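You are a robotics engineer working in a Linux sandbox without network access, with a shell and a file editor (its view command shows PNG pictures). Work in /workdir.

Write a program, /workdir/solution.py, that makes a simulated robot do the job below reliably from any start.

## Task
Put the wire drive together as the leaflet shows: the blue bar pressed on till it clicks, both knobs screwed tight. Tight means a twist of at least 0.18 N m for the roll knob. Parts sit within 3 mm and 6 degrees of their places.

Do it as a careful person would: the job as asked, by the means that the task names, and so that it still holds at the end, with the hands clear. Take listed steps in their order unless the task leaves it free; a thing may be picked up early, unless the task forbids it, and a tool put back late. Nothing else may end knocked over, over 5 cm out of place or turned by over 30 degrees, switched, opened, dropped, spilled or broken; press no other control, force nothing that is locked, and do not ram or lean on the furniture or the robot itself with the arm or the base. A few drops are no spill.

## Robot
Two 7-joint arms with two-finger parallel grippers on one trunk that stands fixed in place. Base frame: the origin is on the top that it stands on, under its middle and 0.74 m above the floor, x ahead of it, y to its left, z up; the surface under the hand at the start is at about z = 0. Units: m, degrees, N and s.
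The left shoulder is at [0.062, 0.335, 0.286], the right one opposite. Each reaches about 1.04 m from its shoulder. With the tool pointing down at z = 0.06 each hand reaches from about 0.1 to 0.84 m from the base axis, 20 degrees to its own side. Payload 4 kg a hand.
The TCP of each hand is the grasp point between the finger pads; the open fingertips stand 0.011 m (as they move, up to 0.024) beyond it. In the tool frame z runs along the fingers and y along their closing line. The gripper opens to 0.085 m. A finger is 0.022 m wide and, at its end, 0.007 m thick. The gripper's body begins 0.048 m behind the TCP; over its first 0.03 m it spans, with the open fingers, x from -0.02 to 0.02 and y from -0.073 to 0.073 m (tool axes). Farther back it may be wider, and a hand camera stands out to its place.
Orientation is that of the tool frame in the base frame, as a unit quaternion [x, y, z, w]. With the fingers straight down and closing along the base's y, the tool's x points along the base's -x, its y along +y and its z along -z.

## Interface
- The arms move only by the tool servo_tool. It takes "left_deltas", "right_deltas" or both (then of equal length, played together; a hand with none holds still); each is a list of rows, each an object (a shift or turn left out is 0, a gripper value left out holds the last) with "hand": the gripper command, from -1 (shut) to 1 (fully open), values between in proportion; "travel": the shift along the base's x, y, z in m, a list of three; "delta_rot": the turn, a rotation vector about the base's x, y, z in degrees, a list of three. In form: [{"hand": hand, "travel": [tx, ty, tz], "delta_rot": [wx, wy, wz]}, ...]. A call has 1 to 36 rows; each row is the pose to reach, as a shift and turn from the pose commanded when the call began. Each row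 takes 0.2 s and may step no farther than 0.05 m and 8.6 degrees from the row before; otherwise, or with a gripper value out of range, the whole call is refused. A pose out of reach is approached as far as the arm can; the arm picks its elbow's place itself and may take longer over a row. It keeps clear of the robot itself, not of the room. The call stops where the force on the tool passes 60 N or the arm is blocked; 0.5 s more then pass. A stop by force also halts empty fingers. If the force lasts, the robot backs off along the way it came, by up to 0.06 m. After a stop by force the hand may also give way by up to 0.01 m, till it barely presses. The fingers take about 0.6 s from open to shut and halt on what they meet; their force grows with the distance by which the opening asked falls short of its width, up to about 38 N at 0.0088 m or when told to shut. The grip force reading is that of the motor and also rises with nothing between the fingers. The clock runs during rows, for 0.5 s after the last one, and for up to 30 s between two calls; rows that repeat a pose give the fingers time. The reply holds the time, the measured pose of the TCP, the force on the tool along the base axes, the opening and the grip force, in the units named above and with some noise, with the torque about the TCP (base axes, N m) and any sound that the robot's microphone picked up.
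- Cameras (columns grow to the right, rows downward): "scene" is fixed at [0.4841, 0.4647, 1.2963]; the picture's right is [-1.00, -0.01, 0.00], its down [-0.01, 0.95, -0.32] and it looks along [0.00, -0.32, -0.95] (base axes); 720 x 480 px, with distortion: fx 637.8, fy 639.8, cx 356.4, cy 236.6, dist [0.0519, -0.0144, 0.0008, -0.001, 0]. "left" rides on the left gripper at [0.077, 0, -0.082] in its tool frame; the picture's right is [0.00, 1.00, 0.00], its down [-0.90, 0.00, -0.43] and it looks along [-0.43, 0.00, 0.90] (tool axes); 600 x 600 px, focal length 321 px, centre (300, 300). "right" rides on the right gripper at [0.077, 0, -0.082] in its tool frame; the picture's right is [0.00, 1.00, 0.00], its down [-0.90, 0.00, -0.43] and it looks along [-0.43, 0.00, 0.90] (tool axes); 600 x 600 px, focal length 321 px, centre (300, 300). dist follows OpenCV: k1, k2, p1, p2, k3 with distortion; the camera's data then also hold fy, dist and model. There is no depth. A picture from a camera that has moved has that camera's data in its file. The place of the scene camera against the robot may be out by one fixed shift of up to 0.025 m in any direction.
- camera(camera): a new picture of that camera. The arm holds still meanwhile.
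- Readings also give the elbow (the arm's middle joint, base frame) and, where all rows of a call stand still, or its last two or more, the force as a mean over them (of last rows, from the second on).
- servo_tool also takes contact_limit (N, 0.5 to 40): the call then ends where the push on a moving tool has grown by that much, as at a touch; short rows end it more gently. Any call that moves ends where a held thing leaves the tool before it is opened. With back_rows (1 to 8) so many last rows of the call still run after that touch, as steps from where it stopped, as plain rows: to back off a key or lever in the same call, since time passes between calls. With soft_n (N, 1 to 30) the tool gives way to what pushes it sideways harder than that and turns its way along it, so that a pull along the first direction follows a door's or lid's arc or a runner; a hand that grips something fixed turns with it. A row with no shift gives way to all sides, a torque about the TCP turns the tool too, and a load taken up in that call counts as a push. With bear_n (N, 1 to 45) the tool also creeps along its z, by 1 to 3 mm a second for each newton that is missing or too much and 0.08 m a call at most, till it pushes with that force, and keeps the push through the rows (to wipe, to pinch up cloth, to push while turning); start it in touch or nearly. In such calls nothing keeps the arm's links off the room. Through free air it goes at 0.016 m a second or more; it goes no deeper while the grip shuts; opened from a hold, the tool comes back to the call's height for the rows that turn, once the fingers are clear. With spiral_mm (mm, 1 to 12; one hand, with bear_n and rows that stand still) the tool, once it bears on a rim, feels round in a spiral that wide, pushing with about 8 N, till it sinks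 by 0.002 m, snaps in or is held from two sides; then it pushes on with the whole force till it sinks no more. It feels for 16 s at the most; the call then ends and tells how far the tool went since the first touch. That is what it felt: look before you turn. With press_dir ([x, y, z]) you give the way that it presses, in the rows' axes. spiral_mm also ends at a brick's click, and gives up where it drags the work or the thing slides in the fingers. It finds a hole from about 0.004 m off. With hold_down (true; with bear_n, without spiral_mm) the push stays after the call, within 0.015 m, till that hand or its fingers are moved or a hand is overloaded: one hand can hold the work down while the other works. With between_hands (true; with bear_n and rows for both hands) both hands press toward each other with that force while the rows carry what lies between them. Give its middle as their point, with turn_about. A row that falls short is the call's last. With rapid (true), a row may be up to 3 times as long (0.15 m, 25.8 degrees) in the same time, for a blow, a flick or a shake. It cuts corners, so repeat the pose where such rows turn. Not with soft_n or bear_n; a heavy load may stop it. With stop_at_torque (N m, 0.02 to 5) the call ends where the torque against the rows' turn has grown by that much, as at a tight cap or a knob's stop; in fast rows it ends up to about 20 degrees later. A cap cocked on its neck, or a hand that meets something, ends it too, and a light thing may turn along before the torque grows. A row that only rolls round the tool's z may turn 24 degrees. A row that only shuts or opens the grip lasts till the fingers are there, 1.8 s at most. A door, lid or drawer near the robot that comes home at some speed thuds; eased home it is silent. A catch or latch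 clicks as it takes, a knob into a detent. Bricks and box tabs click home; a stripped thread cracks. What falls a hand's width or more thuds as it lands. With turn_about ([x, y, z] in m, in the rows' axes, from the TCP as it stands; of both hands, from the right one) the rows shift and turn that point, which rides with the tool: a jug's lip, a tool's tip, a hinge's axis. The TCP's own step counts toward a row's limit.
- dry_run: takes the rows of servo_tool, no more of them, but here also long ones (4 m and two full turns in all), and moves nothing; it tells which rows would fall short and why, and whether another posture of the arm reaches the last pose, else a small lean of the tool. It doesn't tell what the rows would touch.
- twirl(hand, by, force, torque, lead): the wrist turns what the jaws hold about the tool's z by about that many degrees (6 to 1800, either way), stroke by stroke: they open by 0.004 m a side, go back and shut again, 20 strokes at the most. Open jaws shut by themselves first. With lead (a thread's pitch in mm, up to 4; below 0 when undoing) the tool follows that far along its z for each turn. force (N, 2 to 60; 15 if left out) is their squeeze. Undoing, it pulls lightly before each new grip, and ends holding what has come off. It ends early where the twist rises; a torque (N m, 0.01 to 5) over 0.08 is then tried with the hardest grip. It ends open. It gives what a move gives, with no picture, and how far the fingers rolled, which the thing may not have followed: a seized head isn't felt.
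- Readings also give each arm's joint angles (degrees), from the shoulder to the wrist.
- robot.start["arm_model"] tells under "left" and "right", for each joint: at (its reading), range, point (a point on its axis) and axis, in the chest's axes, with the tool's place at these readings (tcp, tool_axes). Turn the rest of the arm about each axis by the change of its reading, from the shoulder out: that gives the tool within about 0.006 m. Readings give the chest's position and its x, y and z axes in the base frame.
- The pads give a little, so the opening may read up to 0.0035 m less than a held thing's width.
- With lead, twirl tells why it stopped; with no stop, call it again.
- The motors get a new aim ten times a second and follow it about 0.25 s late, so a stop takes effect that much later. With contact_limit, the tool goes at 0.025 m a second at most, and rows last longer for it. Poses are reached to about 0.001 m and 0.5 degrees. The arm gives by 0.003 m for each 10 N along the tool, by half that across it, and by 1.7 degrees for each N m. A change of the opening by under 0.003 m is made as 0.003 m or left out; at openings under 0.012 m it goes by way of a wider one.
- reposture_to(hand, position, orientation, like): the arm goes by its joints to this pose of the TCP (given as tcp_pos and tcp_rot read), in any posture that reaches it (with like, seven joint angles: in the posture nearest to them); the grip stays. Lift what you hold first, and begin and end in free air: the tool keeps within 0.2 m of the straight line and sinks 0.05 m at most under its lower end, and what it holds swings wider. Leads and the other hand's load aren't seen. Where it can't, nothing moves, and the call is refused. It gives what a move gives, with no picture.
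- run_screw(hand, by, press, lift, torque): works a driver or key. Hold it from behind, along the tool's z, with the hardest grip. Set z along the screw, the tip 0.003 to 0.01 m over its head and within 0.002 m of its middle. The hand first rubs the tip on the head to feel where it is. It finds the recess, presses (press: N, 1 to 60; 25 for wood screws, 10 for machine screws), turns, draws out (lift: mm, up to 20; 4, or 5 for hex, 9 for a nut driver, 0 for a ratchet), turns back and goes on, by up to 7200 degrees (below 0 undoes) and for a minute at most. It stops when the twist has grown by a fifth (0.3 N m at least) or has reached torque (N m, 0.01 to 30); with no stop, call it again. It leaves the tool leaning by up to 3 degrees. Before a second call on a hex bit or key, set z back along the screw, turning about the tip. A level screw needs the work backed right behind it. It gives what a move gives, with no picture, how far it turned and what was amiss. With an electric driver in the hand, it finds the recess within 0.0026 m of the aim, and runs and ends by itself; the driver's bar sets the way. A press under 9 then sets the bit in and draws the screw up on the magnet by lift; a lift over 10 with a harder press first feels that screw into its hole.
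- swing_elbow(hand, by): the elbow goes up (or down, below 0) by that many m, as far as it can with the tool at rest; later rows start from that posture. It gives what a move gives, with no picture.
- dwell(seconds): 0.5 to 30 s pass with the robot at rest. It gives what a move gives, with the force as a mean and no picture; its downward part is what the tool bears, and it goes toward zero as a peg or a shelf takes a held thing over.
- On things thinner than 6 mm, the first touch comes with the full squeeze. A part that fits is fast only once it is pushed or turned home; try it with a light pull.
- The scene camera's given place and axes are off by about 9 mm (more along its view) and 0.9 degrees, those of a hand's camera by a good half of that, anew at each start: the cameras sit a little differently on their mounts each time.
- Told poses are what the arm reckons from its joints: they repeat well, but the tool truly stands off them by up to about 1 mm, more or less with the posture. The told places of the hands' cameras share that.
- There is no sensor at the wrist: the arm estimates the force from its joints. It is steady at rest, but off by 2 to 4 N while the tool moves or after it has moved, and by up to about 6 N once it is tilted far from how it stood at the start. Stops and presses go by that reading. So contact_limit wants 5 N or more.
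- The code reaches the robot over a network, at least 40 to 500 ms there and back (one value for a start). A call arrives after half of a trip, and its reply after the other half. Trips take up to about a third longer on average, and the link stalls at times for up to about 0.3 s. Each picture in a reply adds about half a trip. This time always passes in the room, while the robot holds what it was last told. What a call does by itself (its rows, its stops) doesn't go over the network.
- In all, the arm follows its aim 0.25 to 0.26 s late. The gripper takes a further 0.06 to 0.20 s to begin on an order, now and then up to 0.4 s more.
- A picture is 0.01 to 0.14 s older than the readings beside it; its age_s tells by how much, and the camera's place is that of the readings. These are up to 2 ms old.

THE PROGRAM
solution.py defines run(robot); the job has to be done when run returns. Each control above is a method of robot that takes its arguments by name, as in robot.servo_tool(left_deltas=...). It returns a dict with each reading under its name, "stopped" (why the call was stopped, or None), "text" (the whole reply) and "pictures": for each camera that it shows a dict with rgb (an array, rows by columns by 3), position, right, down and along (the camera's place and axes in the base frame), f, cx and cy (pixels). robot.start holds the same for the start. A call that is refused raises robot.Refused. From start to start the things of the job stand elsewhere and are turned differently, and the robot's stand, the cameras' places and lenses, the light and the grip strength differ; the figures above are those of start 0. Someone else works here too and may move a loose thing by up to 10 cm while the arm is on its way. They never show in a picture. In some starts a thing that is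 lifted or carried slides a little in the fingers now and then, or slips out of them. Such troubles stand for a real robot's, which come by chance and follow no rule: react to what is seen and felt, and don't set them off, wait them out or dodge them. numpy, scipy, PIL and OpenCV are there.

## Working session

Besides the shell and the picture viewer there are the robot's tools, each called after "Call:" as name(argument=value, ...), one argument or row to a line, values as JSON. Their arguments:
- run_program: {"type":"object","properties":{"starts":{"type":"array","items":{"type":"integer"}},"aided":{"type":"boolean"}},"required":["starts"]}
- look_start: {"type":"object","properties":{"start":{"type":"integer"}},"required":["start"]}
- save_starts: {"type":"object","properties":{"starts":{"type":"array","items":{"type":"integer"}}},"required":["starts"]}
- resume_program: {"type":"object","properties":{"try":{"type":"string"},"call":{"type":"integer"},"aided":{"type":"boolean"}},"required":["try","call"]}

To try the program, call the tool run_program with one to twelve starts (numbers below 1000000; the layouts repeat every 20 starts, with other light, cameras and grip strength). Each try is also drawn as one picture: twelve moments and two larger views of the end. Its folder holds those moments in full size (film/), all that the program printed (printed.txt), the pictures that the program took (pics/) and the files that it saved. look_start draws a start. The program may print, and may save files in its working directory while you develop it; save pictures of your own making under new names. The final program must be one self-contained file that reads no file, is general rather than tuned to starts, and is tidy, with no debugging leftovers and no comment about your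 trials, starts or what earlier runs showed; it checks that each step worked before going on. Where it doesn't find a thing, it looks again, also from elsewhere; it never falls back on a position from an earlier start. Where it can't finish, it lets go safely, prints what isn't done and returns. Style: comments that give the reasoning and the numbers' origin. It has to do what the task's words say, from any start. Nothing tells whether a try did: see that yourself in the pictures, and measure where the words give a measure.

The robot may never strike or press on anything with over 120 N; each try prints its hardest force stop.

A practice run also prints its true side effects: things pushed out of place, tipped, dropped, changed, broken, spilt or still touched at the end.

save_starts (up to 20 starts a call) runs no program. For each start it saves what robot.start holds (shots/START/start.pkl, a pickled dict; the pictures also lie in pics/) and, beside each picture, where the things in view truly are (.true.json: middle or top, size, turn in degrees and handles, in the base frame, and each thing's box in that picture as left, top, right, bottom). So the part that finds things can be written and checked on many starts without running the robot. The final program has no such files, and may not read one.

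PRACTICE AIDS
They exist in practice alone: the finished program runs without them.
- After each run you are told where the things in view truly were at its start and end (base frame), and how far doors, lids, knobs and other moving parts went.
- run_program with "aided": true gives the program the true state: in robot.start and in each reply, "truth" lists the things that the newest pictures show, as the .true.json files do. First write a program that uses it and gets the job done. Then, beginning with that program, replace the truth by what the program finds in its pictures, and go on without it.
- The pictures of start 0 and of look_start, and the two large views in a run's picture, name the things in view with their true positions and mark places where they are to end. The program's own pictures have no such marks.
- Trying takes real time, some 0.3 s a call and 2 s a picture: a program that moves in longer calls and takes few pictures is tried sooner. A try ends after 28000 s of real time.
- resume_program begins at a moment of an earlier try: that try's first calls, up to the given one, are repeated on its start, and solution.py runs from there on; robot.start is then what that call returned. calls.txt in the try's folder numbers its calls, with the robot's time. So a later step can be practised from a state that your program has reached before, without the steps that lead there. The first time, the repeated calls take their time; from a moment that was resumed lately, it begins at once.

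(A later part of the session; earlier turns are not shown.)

```bash
cd /workdir; cat src/e_job.py
```

```text
# ---------------------------------------------------------------------------- the job

PITCH = 1.25   # of the studs' M8 thread
KNOB_WIDTH = KNOB.pinches[0].width
TIGHT = 0.18   # N m, as the task asks
ALOFT = 390.0  # at this height the fingers pass 100 mm over the leaflet


class Job:
    def __init__(self, robot):
        self.arms = [Arm(robot, side) for side in ('left', 'right')]
        self.arm, self.bench, self.planner, self.load = self.arms[0], None, None, None
        self.bare = []  # close pictures of the housing before anything was put on it
        self.vain_searches = 0
        self.is_guide_in_doubt = False

    def do(self):
        self.set_up()
        for kind in KINDS:
            self.is_guide_in_doubt |= kind is BAR  # the last chance to get at it
            for seat in kind.seats:
                self.install(kind, self.bench.housing @ seat)
        self.mind_guide()

    def wanted(self, kind):
        """How many parts of a kind are still to be fitted."""
        return len(kind.seats) - sum(part.kind is kind for part in (self.bench.fitted if self.bench else []))

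    # -- getting to know the table

    def set_up(self):
        """Find the leaflet and the housing, choose the working hand, and calibrate its camera."""
        views, leaflet, length = self.survey()
        self.arm, spare = sorted(self.arms, key=lambda arm: apply(inv(leaflet), arm.shoulder)[1])
        # The spare hand swings out round its shoulder, which leaves its wrist's roll as it is.
        swing = turn(z=20 * spare.outward - spare.heading(spare.pose))
        spare.move(shift(*spare.shoulder) @ swing @ shift(*-spare.shoulder) @ spare.pose, step=45)
        for guess in find_housing(views, leaflet_solids(leaflet, length)):
            self.bench = Bench(guess, leaflet, length)
            self.planner = Planner(self.arm, self.bench)
            # Errors of the camera's seat show between views from different sides and heights.
            close_ups, sightings = [], []
            for view in self.circle(apply(guess, 60 * UP), (220, 90, 90, 90, 90, 220)):
                sighting, borne_out = housing_in(view, guess)
                if borne_out > 0.55:
                    close_ups.append(view)
                    sightings.append(sighting)
            if len(close_ups) < 3:
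                continue
            mount, housing, supports = calibrate(close_ups, sightings)
            if np.median(supports) > 0.7:
                self.arm.mount = mount
                views = [view for view in views if view.arm is self.arm] + close_ups
                self.bench.place(housing, trace_leaflet(views, leaflet), LEAFLET_LENGTH)
                flanks = [view for corner in ((80, 60), (-80, 60), (-80, -90), (80, -90))
                          for view in self.picture_from(self.planner.flank_views(*corner))]
                self.bare = [view for view in close_ups if view.tool[2, 3] < 200] + flanks
                for view in views + flanks:
                    self.bench.update(view)
                return
        raise Unfinished('the housing was not found')

    def survey(self):
        """Pictures from both hands, and the leaflet's pose and length."""
        views = []
        for arm in self.arms:
            arm.move(shift(*arm.pose[:2, 3], ALOFT) @ DOWN, step=45)
            arm.grip(FULLY_OPEN)
        for arm in self.arms:  # with the elbow up, an arm moves as the planner expects
            arm.move(shift(500, 170 * arm.outward, ALOFT) @ DOWN, step=45)
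            arm.reposture()
        for stops in ([(580, 170), (440, 170), (300, 170)], [(360, 240), (500, 130), (230, 130)]):
            for arm in self.arms:
                for x, y in stops:
                    arm.move(shift(x, y * arm.outward, ALOFT) @ DOWN, step=45)
                    views.append(arm.look())
            leaflet = find_leaflet(views)
            if leaflet:
                return views, *leaflet
        raise Unfinished('the leaflet was not found, so the arm cannot keep clear of it')

    def circle(self, point, distances):
        """Pictures of a point from these heights over it, from sides as different as can be."""
        def sameness(tool):
            return -round(min([90] + [angle_between(tool[:3, 0], view.tool[:3, 0]) for view in views
                                      if apart(tool, view.tool) < 20]) / 30)

        views = []
        for distance in distances:
            views += self.picture_from(self.planner.vantages(point, [distance], rank=sameness))
        return views

    # -- moving about

    def travel(self, goal, *onward):
        """Go to a pose by a clear route from which the arm can go onward; tells whether there was one."""
        if self.arm.is_flipped and not self.load:
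            aloft = itertools.chain(self.planner.vantages(np.array([500, 170 * self.arm.outward, 0]), [ALOFT]),
                                    [shift(z=ALOFT - self.arm.pose[2, 3]) @ self.arm.pose])
            if any(self.take_route(tool) for tool in aloft):
                self.arm.reposture()
        return self.take_route(goal, onward)

    def take_route(self, goal, onward=()):
        for route in itertools.islice(self.planner.routes(goal, self.load), 6):
            if self.arm.can_follow(going_on(route, onward)):
                if not self.arm.follow(route, 30 if self.load else 45):
                    self.check_load()
                    raise Setback('the arm was stopped on its way')
                return True
        return False

    def go(self, goal):
        if not self.travel(goal):
            raise Setback('there is no clear way')

    def rise(self, distance):
        self.arm.move(shift(z=distance) @ self.arm.pose, step=15)

    def picture_from(self, tools):
        """One picture from the first of these poses that the arm can get to, or none."""
        return [self.arm.look()] if any(self.travel(tool) for tool in itertools.islice(tools, 6)) else []

    def look_at(self, part, distance):
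        """The loose parts in a new picture of a part's place; none if it cannot be looked at."""
        tools = self.planner.vantages(part.pose[:3, 3], [distance, distance + 50], (0, 20, 40),
                                      lambda tool: -round(5 * self.planner.sight(tool, part)))
        return [seen for view in self.picture_from(tools) for seen in self.bench.update(view)]

    # -- taking a part

    def known(self, kind):
        return [part for part in self.bench.loose if part.kind is kind]

    def search_housing(self, kind):
        """Unless all loose parts of a kind have been seen well, look for one that fell on the housing."""
        if sum(part.trust > 0.6 for part in self.known(kind)) >= self.wanted(kind):
            return
        self.arm.grip(FULLY_OPEN)
        self.bench.add_perched(kind, self.bench.housing, [(view, changes(before, view)) for before in self.bare
                                                          for view in self.picture_from([before.tool])])

    def search_beside(self, kind, other):
        """Look from all sides for a part that leans on another loose one."""
        self.arm.grip(FULLY_OPEN)
        views = self.circle(other.pose[:3, 3], [110] * 4)
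        self.bench.add_perched(kind, shift(*other.pose[:2, 3]),
                               [(view, Tints(view, self.bench.fixtures()).free) for view in views])

    def find(self, kind, seat, holds):
        """The part of that kind to take next; searches the table if none is known."""
        self.bench.begin_search()
        while not self.known(kind) and len(self.bench.unseen):
            places = self.bench.unseen
            place = min(places, key=lambda at: norm(at - self.arm.pose[:3, 3]) + 2 * norm(at - seat[:3, 3]))
            self.bench.unseen = places[norm(places - place, axis=1) > 60]
            self.look_at(kind.standing_at(place), 200 - 40 * self.vain_searches)
        for other in list(self.bench.loose):
            if not self.known(kind):
                self.search_beside(kind, other)
        if not self.known(kind):
            self.vain_searches += 1
            raise (Setback if self.vain_searches < 3 else Unfinished)(f'no {kind.name} was found')
        known = sorted(self.known(kind), key=lambda part: (not part.is_perched, apart(part.pose, seat)))
        return next((part for part in known[:-1] if part.is_perched or self.planner.grasp(part, holds)), known[-1])

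    def confirm(self, part, seen):
        """The part as a close picture has just shown it; someone may have moved it."""
        if part in self.bench.loose:
            self.bench.loose.remove(part)
        same = [new for new in seen if new.kind is part.kind and apart(new.pose, part.pose) < 120]
        if not same:
            self.planner.tried.append(self.arm.pose)
            for other in [other for other in self.bench.loose if apart(other.pose, part.pose) < 60][:1]:
                self.search_beside(part.kind, other)
            raise Setback(f'the {part.kind.name} is not where it was')
        return min(same, key=lambda new: apart(new.pose, part.pose))

    def approach(self, part, holds):
        """Bring the open hand over a part, planning anew on what it sees; the grasp is None if there is no room."""
        looks = int(part.is_perched)  # such a part has just been seen from all sides
        for _ in range(8):
            grasp = self.planner.grasp(part, holds)
            stand_off = grasp and grasp.tool @ shift(z=-STAND_OFF)
            # Two grasps that are about as good could take turns without end, so three looks must do.
            is_in_view = grasp and not part.is_perched and looks < 3 and self.planner.sight(stand_off, part) > 0.8
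            if not looks and not is_in_view:
                part, looks = self.confirm(part, self.look_at(part, 90)), 1
                continue
            if grasp is None:
                return part, None
            self.arm.grip(grasp.width + grasp.gap)
            left = inv(self.arm.pose) @ stand_off
            if looks and norm(left[:3, 3]) < 15 and norm(turn_of(left)) < 25:
                return part, grasp
            if not self.travel(stand_off, grasp.tool):
                self.planner.tried.append(grasp.tool)
            elif is_in_view:
                part, looks = self.confirm(part, self.bench.update(self.arm.look())), looks + 1
            else:
                return part, grasp
        raise Setback(f'no way to take the {part.kind.name} was found')

    def take(self, part, grasp):
        """Close the fingers on a part, measure how it sits in them, and lift it off the table."""
        kind = part.kind
        self.arm.move(grasp.tool @ shift(z=-55), grasp.tool, step=5, contact_limit=10)
        # The arm gives by 3 mm for 10 N, so falling short tells of a lighter touch, too.
        arrived = not self.arm.reply['stopped'] and apart(self.arm.pose, grasp.tool) < 2.2
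        self.bench.loose.remove(part)
        self.planner.tried.append(grasp.tool)
        if arrived:
            self.arm.grip(0)
        if not arrived or not self.grips(grasp.width):
            self.arm.grip(grasp.width + grasp.gap)
            self.arm.move(grasp.tool @ shift(z=-STAND_OFF), step=15)
            raise Setback(f'the fingers missed the {kind.name}')
        # The pads centre the part and may turn it, but one on the table still stands on it.
        view = self.load_view()
        centred = view.tool @ shift(y=-(inv(view.tool) @ part.pose)[1, 3]) @ inv(view.tool) @ part.pose
        if part.is_perched:
            pose, borne_out = fit_pose([view], kind, centred, (2, 1, 1, 1, 4, 1), axes=view.tool)
        else:
            spread = (2, 2, 0.2, 0, 0, 4 if part.is_upright() else 0.5)
            pose, borne_out = fit_pose([view], kind, squared_up(view, kind, centred), spread)
        self.load = Load(kind, inv(view.tool) @ pose, self.arm.opening, borne_out)

    def sweep(self, part):
        """Slide a part out of a tight place with the shut fingertips, and see where it has got to."""
        self.arm.grip(0)
        for tool, way, is_on_top in itertools.islice(self.planner.sweeps(part), 6):
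            if self.travel(tool @ shift(z=-STAND_OFF), tool, shift(*way) @ tool):
                break
        else:
            raise Setback(f'there is no room to grip or slide the {part.kind.name}')
        self.planner.tried.append(tool)
        self.bench.loose.remove(part)
        self.arm.move(tool @ shift(z=-50), tool, step=4, contact_limit=6)
        if is_on_top:
            self.arm.move(self.arm.pose, shift(*way) @ self.arm.pose, step=4, bear_n=6, press_dir=[0, 0, -1])
        elif apart(self.arm.pose, tool) < 6:
            self.arm.move(shift(*way) @ self.arm.pose, step=4, contact_limit=10)
        self.arm.move(self.arm.pose @ shift(z=-STAND_OFF), step=15)
        self.look_at(Part(part.kind, shift(*way) @ part.pose), 120)
        self.search_housing(part.kind)

    def load_view(self):
        """A picture of what is held. The camera looks between the fingers, so they count as out of the way."""
        view = self.arm.look()
        view.opening = FULLY_OPEN
        return view

    def grips(self, width):
        """The pads give, so the opening may read up to 3.5 mm less than the part is wide."""
        return -4 < self.arm.opening - width < 2

    def check_load(self):
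        if self.load and (not self.grips(self.load.width) or 'left the' in str(self.arm.reply['stopped'])):
            name, self.load = self.load.kind.name, None
            raise Setback(f'the {name} slipped out')

    def measure_load(self):
        """Check that the part is still in the fingers, and find how far it has slid there."""
        self.check_load()
        kind, view = self.load.kind, self.load_view()
        others = [solid for part in self.bench.fitted for solid in part.solids()]
        expected = view.tool @ self.load.pose
        pose, borne_out = fit_pose([view], kind, expected, (1, 0.5, 0.3, 0.5, 1, 1), others, view.tool)
        if borne_out < 0.85 * self.load.support:
            # Between flat pads a part can only slide along them and turn about their closing line.
            pivot = view.tool @ shift(*self.load.pose[:3, 3])
            slid = best_pose([view], kind, [pivot @ shift(x, 0, z) @ turn(y=pitch) @ inv(pivot) @ expected
                                            for pitch in range(-16, 17, 4) for x in range(-6, 7)
                                            for z in range(-8, 9)], others)
            pose, borne_out = max((pose, borne_out + 0.05),
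                                  fit_pose([view], kind, slid, (2, 0.5, 2, 0.5, 4, 1), others, view.tool),
                                  key=lambda fit: fit[1])
        if borne_out < 0.5 * self.load.support:
            raise Setback(f'the {kind.name} sits awry in the fingers')
        self.load = self.load._replace(pose=inv(view.tool) @ pose)

    def let_go(self, gap):
        self.arm.grip(self.load.width + gap)
        self.load = None

    def set_down(self, holds=None):
        """Put the load on a free spot of the table or, if the arm gets to none, right where it is."""
        places = itertools.chain(*(itertools.islice(self.planner.resting_places(self.load, wish), 12)
                                   for wish in (holds, None)))
        try:
            any(self.travel(shift(z=45) @ tool, tool, tool @ shift(z=-STAND_OFF)) for tool in places)
        except Setback:
            if not self.load:
                raise
        self.check_load()
        tool = self.load.kind.resting(self.arm.pose @ self.load.pose) @ inv(self.load.pose)
        self.arm.move(shift(z=-1) @ tool, step=3, contact_limit=6)
        self.check_load()
        self.bench.loose.append(released(self.load, tool))
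        self.let_go(PICK_GAP)
        self.arm.move(self.arm.pose @ shift(z=-STAND_OFF), step=15)
        self.bench.update(self.arm.look())

    # -- putting a part in its place

    def home(self, seat, near):
        """The tool's pose that has the load on its seat, by the least turn from a given pose."""
        period, twist = self.load.kind.period, yaw_of(inv(seat) @ near @ self.load.pose)
        return seat @ turn(z=period * round(twist / period) if period else twist) @ inv(self.load.pose)

    def insert(self, seat, home):
        """Carry the load over its seat and lower it; if it catches, feel for the way in."""
        kind = self.load.kind
        # It hovers so high that it clears the pins even if it has slid down in the fingers.
        hover = shift(z=PIN_TOP + 12 - (seat[2, 3] - kind.height / 2))
        self.go(hover @ self.home(seat, home))
        for attempt in range(3):
            self.measure_load()
            home = self.home(seat, home)
            if lean_of(home) > 12 or clearance(home, self.load.width, NARROW_GAP, self.bench.obstacles()) < 0.3:
                raise Setback(f'the {kind.name} has slid too far in the fingers')
            self.arm.move(shift(z=-3) @ hover @ home, shift(z=kind.entry + 3) @ home, step=3, contact_limit=8)
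            self.check_load()
            self.arm.move(shift(z=kind.drop) @ home, step=2, contact_limit=8)
            # Once it is half way in it is caught, and finds the rest better without the fingers.
            caught = home[2, 3] + max((kind.entry + kind.drop) / 2, kind.drop + 2)
            if attempt and self.arm.pose[2, 3] > caught:
                self.arm.bear(8, spiral_mm=3)
            self.check_load()
            if self.arm.pose[2, 3] < caught:
                return
            self.arm.move(hover @ home, step=8)
        raise Setback(f'the {kind.name} does not go into its place')

    def bring(self, kind, seat):
        """Fetch a part, by way of better spots if need be, to its seat; tells whether it needs no more."""
        for _ in range(8):
            if kind not in (GUIDE, KNOB) and not any(part.is_perched for part in self.bench.loose):
                self.mind_guide()
            holds = self.planner.holds(kind, seat)
            if not holds:
                raise Unfinished(f'there is no room for the fingers at the place of the {kind.name}')
            part, grasp = self.approach(self.find(kind, seat, holds), holds)
            if grasp is None:
                self.sweep(part)
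                continue
            self.take(part, grasp)
            if grasp.home is None:
                self.set_down(holds)
                continue
            self.insert(seat, grasp.home)
            if kind is KNOB:
                self.load = None
                return self.run_down(seat)
            self.let_go(NARROW_GAP)
            self.rise(50)
            return kind is not BAR
        raise Setback(f'the {kind.name} could not be stood within reach')

    def upright_tool(self, point):
        """The tool pointing down at a point, in its present yaw."""
        return pose_of(np.r_[point, 0, 0, self.arm.stance()[5]])

    def height_over(self, kind, seat):
        """How far over its seat the part stands; None if it is not there or sits awry.

        One picture cannot tell a millimetre of height from the part's play, so three are taken.
        """
        views = self.circle(seat[:3, 3], [70] * 3)
        if not views:
            raise Setback(f'the place of the {kind.name} cannot be looked at')
        others = [solid for part in self.bench.fitted if part.pose is not seat for solid in part.solids()]
        others += placed(HOUSING.solids, self.bench.housing, -0.5)
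        pose = best_pose(views, kind, [shift(z=z) @ seat for z in np.arange(-1, kind.entry + 3, 0.5)], others)
        pose, borne_out = fit_pose(views, kind, pose, (0.7, 0.7, 3, 2, 2, 3), others)
        off = inv(seat) @ pose
        if borne_out < 0.68 or norm(off[:2, 3]) > 2 or angle_between(off[:3, 2], UP) > 5:
            return None
        return off[2, 3]

    def press(self, kind, seat, height):
        """Press a part's top with the fingertips, the bar ever harder; tells whether it clicked."""
        opening = 14 if kind in (DRIVE, PRESSURE) else 0  # astride the stud or pin
        self.arm.grip(opening)
        tool = self.upright_tool(seat[:3, 3] + (kind.height / 2 + fingertip(opening)) * UP)
        self.go(shift(z=height + 12) @ tool)
        clicks = self.arm.clicks
        self.arm.move(tool, step=2, contact_limit=6)
        for force in (30, 38, 45) if kind is BAR else (10,):  # push fits take up to 30 N
            if self.arm.clicks == clicks:
                self.arm.bear(force)
        self.arm.move(shift(z=40) @ tool, step=15)
        return self.arm.clicks > clicks

    def screw(self, seat, height):
        """Take hold of a knob that stands on its stud, and run it down; tells whether it is tight."""
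        self.arm.grip(KNOB_WIDTH + PICK_GAP)
        tool = self.upright_tool(seat[:3, 3] + (height + KNOB.tips + fingertip(KNOB_WIDTH)) * UP)
        self.go(shift(z=25) @ tool)
        if not self.arm.move(tool, step=4, contact_limit=8):
            raise Setback('the fingers met something beside the knob')
        return self.run_down(seat)

    def run_down(self, seat):
        """Twirl the knob till the twist rises, then tighten it; tells whether it is tight."""
        home = seat[2, 3] + KNOB.tips + fingertip(KNOB_WIDTH)
        tight = False
        for _ in range(5):  # a call ends after a minute, some 2.5 of the 6 turns
            # The fingertips circle over the bar, so they follow no more than a turn past home.
            turns = (self.arm.pose[2, 3] - home) / PITCH + 1
            if turns < 0.3:
                break
            self.arm.twirl(by=float(min(360 * turns, 1800)), force=15, torque=0.25, lead=PITCH)
            if self.arm.reply['stopped']:
                tight = 'twist' in self.arm.reply['stopped'] and self.tighten(np.r_[seat[:2, 3], home + 0.5])
                break
        self.rise(50)
        return tight

    def tighten(self, point):
        """Turn the knob on with the hardest grip till the pads slip on it; tells whether it is tight.

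        They slip at about 0.3 N m, which does the thread no harm. One reading of the torque is
        good to 0.1 N m only, so many are averaged, and set against those with open fingers.
        """
        def twists(count):
            readings = []
            for _ in range(count):
                self.arm.move(self.arm.pose @ turn(z=6), stop_at_torque=0.7)
                readings.append(self.arm.twist)
            return readings

        start = np.r_[point, 0, 0, self.arm.heading(self.arm.pose) + 180 + 75]
        self.arm.follow([self.arm.stance(), np.r_[point + 3 * UP, start[3:]], start], 3)
        idle = twists(9)
        self.arm.grip(0)
        gripping = twists(15)[3:]
        self.arm.grip(KNOB_WIDTH + PICK_GAP)
        return np.mean(gripping) - np.mean(idle) > TIGHT

    def install(self, kind, seat, height=None):
        """Bring one part to its seat and fasten it, going on each time from what pictures show.

        `height` is given for a part that already stands in its place, so far over its seat.
        """
        fast, presses, trouble = kind not in (BAR, KNOB), 0, 'it does not stay in its place'
        for attempt in itertools.count():
            if fast and height is not None and height < 1.5:
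                break
            if attempt == 15:
                raise Unfinished(f'the {kind.name} could not be fitted: {trouble}')
            try:
                if height is None or presses == 2:  # what two presses do not seat is taken off again
                    if attempt or not self.known(kind):
                        self.search_housing(kind)
                    presses = 0
                    fast = self.bring(kind, seat)
                elif kind is KNOB:
                    fast = self.screw(seat, max(height, 0))
                else:
                    presses += 1
                    fast = self.press(kind, seat, height) or fast
                height = self.height_over(kind, seat)
            except Setback as setback:
                self.is_guide_in_doubt |= kind is not GUIDE
                height, trouble = self.recover(kind, seat), setback
        self.bench.fitted.append(Part(kind, seat))
        self.planner.tried.clear()

    def mind_guide(self):
        """The guide only stands in a shallow socket, so after a mishap it is checked and put right."""
        if self.is_guide_in_doubt:
            guide = next(part for part in self.bench.fitted if part.kind is GUIDE)
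            height = self.height_over(GUIDE, guide.pose)
            self.is_guide_in_doubt = False
            self.bench.fitted.remove(guide)
            self.install(GUIDE, guide.pose, height)

    def recover(self, kind, seat):
        """Get clear, put down what is held, and see where things are; returns the part's height over its seat."""
        where = self.arm.pose[:3, 3]
        with contextlib.suppress(Setback):
            if self.arm.pose[2, 3] < 130 and norm(where[:2] - self.bench.housing[:2, 3]) < 80:
                self.rise(50)
            if self.load:
                self.set_down()
            elif norm(where[:2] - seat[:2, 3]) < 40:
                return self.height_over(kind, seat)
            else:
                self.look_at(kind.standing_at(where), 150)
        return None

    def withdraw(self):
        """Put down whatever is still held, and lift the hand clear."""
        with contextlib.suppress(Setback):
            if self.load:
                self.set_down()
        with contextlib.suppress(Setback):
            if self.planner:
                self.travel(self.upright_tool(np.r_[self.arm.pose[:2, 3], 250]))


def run(robot):
    job = Job(robot)
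    try:
        job.do()
    except (Unfinished, Setback) as reason:
        print(f'Stopped: {reason}. Not done:', ', '.join(kind.name for kind in KINDS if job.wanted(kind)))
    job.withdraw()
```

```bash
cd /workdir; cat src/b_vision.py | head -330
```

```text
# ---------------------------------------------------------------------------- pictures

def filled(outlines, size):
    """A mask of the convex hulls of several sets of pixels."""
    mask = np.zeros(size, np.uint8)
    for outline in outlines:
        cv2.fillConvexPoly(mask, cv2.convexHull(np.round(outline * 16).astype(np.int32)), 1, shift=4)
    return mask


class View:
    """A picture of a hand camera, with the pose and opening of that hand."""

    def __init__(self, picture, arm):
        self.rgb = picture['rgb'].astype(np.float32)
        self.focal = picture['f']
        self.centre = np.array([picture['cx'], picture['cy']]) - 0.5  # pixels count from their middles
        axes = np.array([picture['right'], picture['down'], picture['along']]).T
        self.told = shift(*np.array(picture['position']) * 1000)
        self.told[:3, :3] = Rotation.from_matrix(axes).as_matrix()
        self.arm, self.tool, self.opening = arm, arm.pose, arm.opening

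    @property
    def pose(self):
        return self.told @ self.arm.mount

    @property
    def eye(self):
        return self.pose[:3, 3]

    def hand(self, margin):
        return placed(finger_solids(self.opening) + PALM[:3], self.tool, margin)

    def pixels(self, points):
        """Project points that are given in the camera's frame."""
        return points[..., :2] / np.maximum(points[..., 2:], 1) * self.focal + self.centre

    def project(self, points):
        return self.pixels(apply(inv(self.pose), points))

    def rays(self, pixels):
        flat = (pixels - self.centre) / self.focal
        return unit(np.c_[flat, np.ones(len(flat))] @ self.pose[:3, :3].T)

    def on_level(self, pixels, z):
        """Where the pixels' rays come down to height z; very far off if they never do."""
        rays = self.rays(pixels)
        return self.eye + rays * ((z - self.eye[2]) / np.minimum(rays[:, 2], -1e-3))[:, None]

    def detail_at(self, point):
        return self.focal / norm(point - self.eye, axis=-1)

    def inside(self, pixels, border=0):
        return ((pixels > border) & (pixels < np.array(self.rgb.shape[1::-1]) - 1 - border)).all(-1)

    def sample(self, pixels, image=None):
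        """The picture's values at a two-dimensional array of pixels."""
        return cv2.remap(self.rgb if image is None else image, pixels.astype(np.float32), None,
                         cv2.INTER_LINEAR, borderMode=cv2.BORDER_REPLICATE)

    def silhouette(self, solids):
        return filled([self.project(solid.corners()) for solid in solids], self.rgb.shape[:2])

    def expected_edges(self, shape, in_camera, others):
        """The shape's edge points that nothing hides, with their pixels and normals there."""
        points, along = shape.edges(inv(in_camera)[:3, 3])
        pixels = self.pixels(apply(in_camera, points))
        tangents = unit(self.pixels(apply(in_camera, points + 0.1 * along)) - pixels)
        shown = self.inside(pixels, 8)
        shown &= ~hidden_by(others + self.hand(1.0), apply(self.pose @ in_camera, points), self.eye)
        return points[shown], pixels[shown], (tangents[:, ::-1] * [-1, 1])[shown]

    def find_edges(self, pixels, normals, reach):
        """Offset and strength of the best step in colour within `reach` pixels along each normal."""
        offsets = np.arange(-reach - 2, reach + 2.01, 0.25)
        lines = pixels[:, None] + offsets[:, None] * normals[:, None]
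        beside = (normals[:, ::-1] * [-1, 1])[:, None]
        profiles = sum(self.sample(lines + side * beside) for side in (-1, 0, 1)) / 3
        profiles = cv2.GaussianBlur(profiles, (9, 1), 2.0)
        steps = norm(profiles[:, 10:-6] - profiles[:, 6:-10], axis=2)
        offsets = offsets[8:-8]
        before, here, after = steps[:, :-2], steps[:, 1:-1], steps[:, 2:]
        peaks = np.where((here >= before) & (here > after), here, 0)
        rows = np.arange(len(pixels))
        best = (peaks * np.exp(-(offsets[1:-1] / reach) ** 2)).argmax(1)
        bend = np.minimum((before - 2 * here + after)[rows, best], -1e-6)
        between = np.clip(0.5 * (before - after)[rows, best] / bend, -0.5, 0.5)
        return offsets[1:-1][best] + 0.25 * between, peaks[rows, best]


# ---------------------------------------------------------------------------- fitting shapes

FAINT_EDGE, CLEAR_EDGE = 4.0, 14.0  # grey levels per pixel; the grain stays under the first
Match = namedtuple('Match', 'view points pixels normals weights')


def match_edges(view, shape, in_camera, others, reach):
    points, pixels, normals = view.expected_edges(shape, in_camera, others)
    if len(points) < 8:
        return Match(view, points, pixels, normals, np.zeros(len(points)))
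    offsets, strengths = view.find_edges(pixels, normals, reach)
    weights = np.clip((strengths - FAINT_EDGE) / (CLEAR_EDGE - FAINT_EDGE), 0, 1)
    return Match(view, points, pixels + offsets[:, None] * normals, normals, weights)


def misses(match, in_camera):
    """By how many pixels the shape's edges miss those in the picture."""
    pixels = match.view.pixels(apply(in_camera, match.points))
    return ((pixels - match.pixels) * match.normals).sum(1)


def support(match, in_camera):
    """The share of the expected edge points that the picture bears out."""
    good = (np.abs(misses(match, in_camera)) < 1.0) & (match.weights > 0)
    return good.sum() / max(len(good), 20)


def adjust(matches, in_camera, spread, start=None):
    """The values for which in_camera(values, view) explains the matches best.

    `spread` tells how far each value may be expected to be from zero. Neighbouring edge
    points err together, so each counts as good to a pixel only; stray ones fade out.
    """
    def residuals(values):
        miss = np.concatenate([misses(m, in_camera(values, m.view)) * m.weights for m in matches])
        return np.r_[np.sign(miss) * 0.6 * np.sqrt(np.log1p((miss / 0.6) ** 2)), values / spread]

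    start = np.zeros(len(spread)) if start is None else start
    return least_squares(residuals, start, x_scale=np.minimum(spread, 1.0), max_nfev=20).x


def fit_pose(views, shape, pose, spread, others=(), axes=None, start=None):
    """Refine a pose by small shifts and turns along `axes`; returns it with its support."""
    axes = np.eye(4) if axes is None else axes
    pivot = shift(*pose[:3, 3]) @ shift(*-axes[:3, 3]) @ axes
    spread = np.maximum(spread, 1e-3)

    def in_camera(values, view):
        return inv(view.pose) @ pivot @ nudge(values) @ inv(pivot) @ pose

    values = np.zeros(6) if start is None else start
    for reach in (3.5, 2.5, 1.75):
        matches = [match_edges(view, shape, in_camera(values, view), list(others), reach)
                   for view in views]
        values = adjust(matches, in_camera, spread, values)
    borne_out = np.mean([support(match, in_camera(values, match.view)) for match in matches])
    return views[0].pose @ in_camera(values, views[0]), borne_out


def edge_scores(view, shape, poses, others):
    """For each of many nearby poses, how many of its edge points lie on steps in the picture."""
    middle = poses[len(poses) // 2]
    points, _, normals = view.expected_edges(shape, inv(view.pose) @ middle, others)
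    if not len(points):
        return np.zeros(len(poses))
    in_camera = inv(view.pose) @ np.array(poses)
    pixels = view.pixels(np.einsum('nij,pj->npi', in_camera[:, :3, :3], points) + in_camera[:, None, :3, 3])
    soft = cv2.GaussianBlur(view.rgb, (0, 0), 1.0)
    steps = norm(view.sample(pixels + normals, soft) - view.sample(pixels - normals, soft), axis=2)
    return np.tanh(steps / (2 * CLEAR_EDGE)).sum(1)


def best_pose(views, shape, poses, others=()):
    """The one of many nearby poses whose edges lie best on those in the pictures."""
    return poses[np.argmax(sum(edge_scores(view, shape, poses, list(others)) for view in views))]


# ---------------------------------------------------------------------------- finding things

def find_leaflet(views):
    """The leaflet's pose and a length that surely covers it, or None.

    Its print is the only rich pattern over the table, so features matched between pictures
    of one camera lie mostly on one leaning plane.
    """
    sift, features, points = cv2.SIFT_create(contrastThreshold=0.02), [], [np.zeros((0, 3))]
    for view in views:
        spots, looks = sift.detectAndCompute(view.rgb.mean(2).astype(np.uint8), None)
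        if len(spots) > 10:
            features.append((view, view.rays(np.array([spot.pt for spot in spots])), looks))
    for (one, rays_one, looks_one), (two, rays_two, looks_two) in itertools.combinations(features, 2):
        if one.arm is not two.arm:
            continue
        pairs = np.array([(a.queryIdx, a.trainIdx)
                          for a, b in cv2.BFMatcher().knnMatch(looks_one, looks_two, k=2)
                          if a.distance < 0.8 * b.distance], int).reshape(-1, 2)
        first, second, baseline = rays_one[pairs[:, 0]], rays_two[pairs[:, 1]], two.eye - one.eye
        across = np.cross(first, second)
        depth = (np.cross(baseline, second) * across).sum(1) / ((across ** 2).sum(1) + 1e-9)
        meet = (np.abs(unit(across) @ baseline) < 4) & (norm(across, axis=1) > 0.1)
        points.append((one.eye + depth[:, None] * first)[meet & (depth > 100) & (depth < 900)])
    points = np.vstack(points)
    points = points[(points[:, 2] > 20) & (points[:, 2] < 275)]
    if len(points) < 30:
        return None
    planes = []
    for yaw in range(360):
        local = apply(turn(z=-yaw), points)
        foot = local[:, 1] - local[:, 2] * np.tan(np.radians(LEAFLET_LEAN))
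        near = np.abs(foot - foot[:, None]) < 7
        on_plane = near[near.sum(1).argmax()]
        planes.append((on_plane.sum(), yaw, np.median(foot[on_plane]), local[on_plane, 0]))
    count, yaw, foot, along = max(planes, key=lambda plane: plane[0])
    first, last = np.percentile(along, [3, 97])  # stray matches lie on the plane too
    if count < 30 or not 0.6 < (last - first) / LEAFLET_LENGTH < 1.05:
        return None
    # The print's features lie about 10 mm left of the board's middle.
    return turn(z=yaw) @ shift((first + last) / 2 + 10, foot), 2 * LEAFLET_LENGTH - (last - first)


def trace_leaflet(views, rough):
    """The leaflet's pose from the board's edges, starting up to 40 mm off along it."""
    poses = [rough @ shift(x, y) @ turn(z=yaw) for yaw in (-1, -0.5, 0, 0.5, 1)
             for x in range(-40, 41, 2) for y in range(-12, 13, 2)]
    return best_pose(views, BOARD, poses)


def find_housing(views, leaflet):
    """Likely poses of the housing, best first: a light plate with four dark collars and a dark motor."""
    cell = 3.0
    xs, ys = np.meshgrid(np.arange(0, 900, cell), np.arange(-550, 550, cell))
    level = np.stack([xs, ys, np.full_like(xs, 60)], -1)
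    maps = []
    for view in views:
        pixels = view.project(level)
        blocked = hidden_by(leaflet + view.hand(0), level.reshape(-1, 3), view.eye)
        # Glints on the steel are clipped so that they do not outweigh the dark marks.
        grey = np.minimum(view.sample(pixels, cv2.GaussianBlur(view.rgb.mean(2), (0, 0), 0.8)), 150)
        maps.append((grey, view.inside(pixels) & ~blocked.reshape(xs.shape)))
    ticks = np.arange(-36, 37) * cell
    patch = np.stack([*np.meshgrid(ticks, ticks), np.zeros((len(ticks),) * 2)], -1).reshape(-1, 3)
    yaws, scores = range(0, 360, 10), []
    for yaw in yaws:
        local = apply(turn(z=-yaw), patch)
        motor = block(20, 38, -1, 1, -25, -81).distance(local) < 0
        collars = np.min([collar.distance(local + 60 * UP) for collar in COLLARS], axis=0) < -0.5
        used = motor | (block(120, 82, -1, 1, 0, 1).distance(local) < 0)
        light = ~(motor | collars)
        pattern = unit((light - light[used].mean()) * used).reshape(len(ticks), -1)
        window, total = used.reshape(pattern.shape).astype(np.float32), 0
        for grey, seen in maps:
            sums = cv2.filter2D(grey, -1, window)
            scatter = cv2.filter2D(grey * grey, -1, window) - sums * sums / used.sum()
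            likeness = cv2.filter2D(grey, -1, pattern) / np.sqrt(np.abs(scatter) + 100 * used.sum())
            # Uncalibrated cameras disagree by up to 10 mm.
            total = total + cv2.blur(cv2.dilate(np.maximum(likeness * seen, 0) ** 4, None), (5, 5))
        scores.append(total)
    scores, poses = np.array(scores), []
    for _ in range(3):
        index, row, column = np.unravel_index(scores.argmax(), scores.shape)
        poses.append(shift(xs[row, column], ys[row, column]) @ turn(z=yaws[index]))
        scores[:, np.hypot(xs - xs[row, column], ys - ys[row, column]) < 60] = 0
    return poses


def housing_in(view, guess):
    """The housing's pose as one close picture shows it, starting up to 20 mm and 8 degrees off."""
    steps = np.arange(-20, 21, 2.0)
    pose = best_pose([view], HOUSING, [shift(x, y) @ guess @ turn(z=yaw) for yaw in range(-8, 9, 2)
                                     for x in steps for y in steps])
    return fit_pose([view], HOUSING, pose, (5, 5, 8, 0, 0, 3))


def calibrate(views, sightings):
    """The camera's true seat on the hand and the housing's pose, from several sightings.

    The housing stands on the table, at z = 0. The camera's told place is off by some
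    millimetres and half a degree.
    """
    def in_camera(values, view):
        return inv(view.told @ nudge(values)) @ shift(*values[6:8]) @ rough @ turn(z=values[8])

    rough = shift(*sightings[0][:2, 3]) @ turn(z=yaw_of(sightings[0]))
    spread, values = np.array([8, 8, 8, 1, 1, 1, 20, 20, 5.0]), None
    seen = [inv(view.pose) @ pose for view, pose in zip(views, sightings)]
    for reach in (2.0, 2.5, 1.75):
        matches = [match_edges(view, HOUSING, pose, [], reach) for view, pose in zip(views, seen)]
        values = adjust(matches, in_camera, spread, values)
        seen = [in_camera(values, view) for view in views]
    supports = [support(match, pose) for match, pose in zip(matches, seen)]
    return nudge(values), shift(*values[6:8]) @ rough @ turn(z=values[8]), supports


class Tints:
    """A picture's colours against the table's, which takes out the light's cast and shadows.

    In logarithms of colour ratios the grey and black parts are 0.2 bluer than the beige
    table, brass is 0.5 or more less blue, and the red and blue parts stand out further still.
    """

    def __init__(self, view, fixtures):
        rows, columns = view.rgb.shape[:2]
        coarse = np.stack(np.meshgrid(np.arange(0.5, columns, 2), np.arange(0.5, rows, 2)), -1)
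        ground = view.on_level(coarse.reshape(-1, 2), 0)
        free = (norm(ground, axis=1) < 1100) & ~hidden_by(fixtures + view.hand(2.5), ground, view.eye)
        self.free = np.kron(free.reshape(coarse.shape[:2]), np.ones((2, 2))) > 0
        red, green, blue = np.log(cv2.GaussianBlur(view.rgb, (0, 0), 0.7) + 8).transpose(2, 0, 1)
        light, red, blue = (red + green + blue) / 3, red - green, blue - (red + green) / 2
        # Floor and walls are bluer than the table, so its tint is found in the yellower pixels.
        usual = np.percentile(blue[self.free], 25) if self.free.any() else 0
        plain = self.free & (np.abs(blue - usual) < 0.09)
        self.light, self.red, self.blue = (self.against(channel, plain) for channel in (light, red, blue))
        # A glint bleaches a roll's face to any tint, but makes it lighter than the unshaded table.
        self.glint = self.against(light, plain & (self.light > -0.05) & (self.light < 0.3)) > 0.14
        self.table = (self.free & (np.abs(self.blue) < 0.09) & (np.abs(self.red) < 0.15)
                      & (self.light > -1) & ~self.glint)

    @staticmethod
    def against(channel, mask):
        """A channel less its mean over the mask's pixels near by."""
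        weights, overall = mask.astype(np.float32), float((channel * mask).sum() / max(mask.sum(), 1))
        total, weight = (cv2.blur(image, (121, 121)) for image in (channel * weights, weights))
        return channel - (total + 1e-3 * overall) / (weight + 1e-3)

    def of(self, kind):
        """The pixels that may belong to such a part."""
        grey = ((self.blue > 0.09) | (self.red < -0.15)) & (self.blue < 0.5) & (self.red < 0.3)
        brass = (self.blue < -0.25) & (self.red < 0.45)
        return {GUIDE: (self.red > 0.33) & (self.red > -self.blue), BAR: self.blue > 0.45, DRIVE: brass | self.glint,
                KNOB: (grey & (self.light < 0)) | (self.light < -1), PRESSURE: grey | self.glint}[kind]


def best_silhouette(view, kind, rest, middle, votes):
    """Of the poses near a point that rest in one way, the one whose silhouette gathers most votes.

    Votes and silhouettes are cast on the point's level, where a shift hardly changes their shape.
    """
    def cast(points):
```

```bash
cd /workdir; cat dev/t_hold.py; cat dev/t_hold5.py; cat dev/t_ld.py; cat dev/rv.py; ls -la /tmp/hold.pkl
```

```text
exec(open('/workdir/dev/rv.py').read())
cv2.setNumThreads(1)
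K={k.name:k for k in KINDS}; out=[]
for d in sorted(glob.glob('runs/030_*')+glob.glob('runs/029_*')+glob.glob('runs/026_*')):
    r=Run(d); kind=None
    for i,l in enumerate(r.trace):
        m=re.search(r' take +<(.*?) [PT]\[.*d(\d\.\d)>.*(direct|stage)',l)
        if m: kind=K[m[1]] if m[3]=='direct' else None; phase='take'
        if 'measure_load' in l: phase='hover'
        if kind and '-> None L(' in l:
            n=int(l[:4]); f=[x for x in r.trace[i-3:i] if ' fit ' in x and int(x[:4])==n]
            if not f or n not in r.files: continue
            a=[float(x) for x in re.findall(r'-?\d+\.?\d*',l.split('L(')[1])]
            v=r.view(n); L=shift(*a[:3])@turn(*a[3:6])@inv(DOWN)
            out.append((os.path.basename(d),n,kind.name,phase,len(f),L))
pickle.dump(out,open('/tmp/hold.pkl','wb')); print(len(out))
exec(open('/workdir/dev/rv.py').read())
cv2.setNumThreads(1); np.set_printoptions(precision=1)
K={k.name:k for k in KINDS}; H=pickle.load(open('/tmp/hold.pkl','rb')); R={}; st={}
class J(Job):
    def __init__(s): pass
    def check_load(s): pass
    def load_view(s): s.v.opening=85; return s.v
j=J(); j.bench=type('B',(),{'fitted':[]})
for d,n,k,phase,nf,L in H:
    r=R.get(d) or R.setdefault(d,Run(d)); v=r.view(n); v.opening=85; kind=K[k]
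    if phase=='take':
        c=L.copy(); c[1,3]=0
        p,s=fit_pose([v],kind,v.tool@c,(2,2,0.2,0,0,4)); j.load=Load(kind,inv(v.tool)@p,0,s); continue
    j.v=v; old=j.load
    try: j.measure_load()
    except Setback as e: print(d,n,e); continue
    dd=(j.load.pose-old.pose)[:3,3]; st.setdefault(k,[]).append(dd)
    if norm(dd[[0,2]])>1.6 or norm((j.load.pose-L)[:3,3])>1.0: print(d,n,k,f's{old.support:.2f}','moved',dd,turn_of(j.load.pose@inv(old.pose)),'vs old code',(j.load.pose-L)[:3,3])
for k,a in st.items(): print(k,len(a),np.median(a,0).round(2).tolist(),np.median(np.abs(a),0).round(2).tolist())
exec(open('/workdir/dev/rv.py').read())
# t_ld.py RUN kind n,n : in-hand pictures with the fitted load
r=Run(sys.argv[1]); kind={k.name[0]:k for k in KINDS}[sys.argv[2]]; T=[]
for n in map(int,sys.argv[3].split(',')):
    l=[l for l in r.trace if int(l[:4])==n and ' fit ' in l][-1]; p=nudge([float(x) for x in l.split('[')[1].split(']')[0].split()])
    v=r.view(n); im=crop(v,p[:3,3],int(sys.argv[4]) if len(sys.argv)>4 else 55,3,[(kind,p)]); cv2.putText(im,f'{n}',(3,14),0,.45,(0,255,255)); T.append(im)
mont(T,'/workdir/pics/t.png',4)
exec(open('/workdir/dev/lib.py').read())
import os,re,json
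np.set_printoptions(precision=1,suppress=True,linewidth=200)
class Run:
    def __init__(s,d):
        d=d if os.path.isdir(d) else glob.glob(f'/workdir/runs/{d}')[0]; s.dir=d
        L=pickle.load(open(d+'/log.pkl','rb')); s.start,s.tape,s.trace=L[:3]
        fs=sorted((f for f in glob.glob(d+'/pics/*.png') if not os.path.basename(f).startswith('000')),key=lambda f:int(os.path.basename(f).split('_')[0]))
        s.files={i+1:f for (i,t),f in zip([(i,t) for i,t in enumerate(s.tape) if t[0]=='camera'],fs)}
        s.arms={'left':FakeArm(),'right':FakeArm()}
        idx=[int(l[:4]) for l in s.trace if 'housing_in->' in l]; s.close=idx; s.side=s.tape[idx[0]-1][1]['camera']
        if len(L)>3: s.arms[s.side].mount,s.housing,s.leaflet=L[3]
        else:
            f=d+'/cal.pkl'
            if not os.path.exists(f):
                g=[np.array(re.findall(r'-?\d+\.?\d*',l.split('P[')[1].split(']')[0]),float) for l in s.trace if 'housing_in->' in l]
                m,H,_=calibrate([s.view(i) for i in idx],[nudge(x) for x in g])
                l=[l for l in s.trace if 'trace_leaflet->' in l][0]
                pickle.dump((m,H,nudge(np.array(re.findall(r'-?\d+\.?\d*',l.split('P[')[1].split(']')[0]),float))),open(f,'wb'))
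            s.arms[s.side].mount,s.housing,s.leaflet=pickle.load(open(f,'rb'))
    def view(s,n):
        name,k,r=s.tape[n-1]; h=k['camera']; a=s.arms[h]; a.side=h; pic=r['pictures'][h]
        r=next(t[2] for t in s.tape[n-1::-1] if h+'_tcp_pos' in t[2])
        a.pose=shift(*np.array(r[h+'_tcp_pos'])*1e3); a.pose[:3,:3]=Rotation.from_quat(r[h+'_tcp_rot']).as_matrix(); a.opening=r[h+'_grip_width']*1e3
        v=View({**pic,'rgb':cv2.imread(s.files[n])[:,:,::-1]},a); v.n=n; return v
    def bench(s): return Bench(s.housing,s.leaflet,LEAFLET_LENGTH)
def crop(v,pt,half=40,sc=4,things=(),others=()):
    return overlay(v,things,sc,(np.array(pt,float),2*half*sc),others)
-rw-r--r-- 1 agent agent 99167 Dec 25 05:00 /tmp/hold.pkl
```

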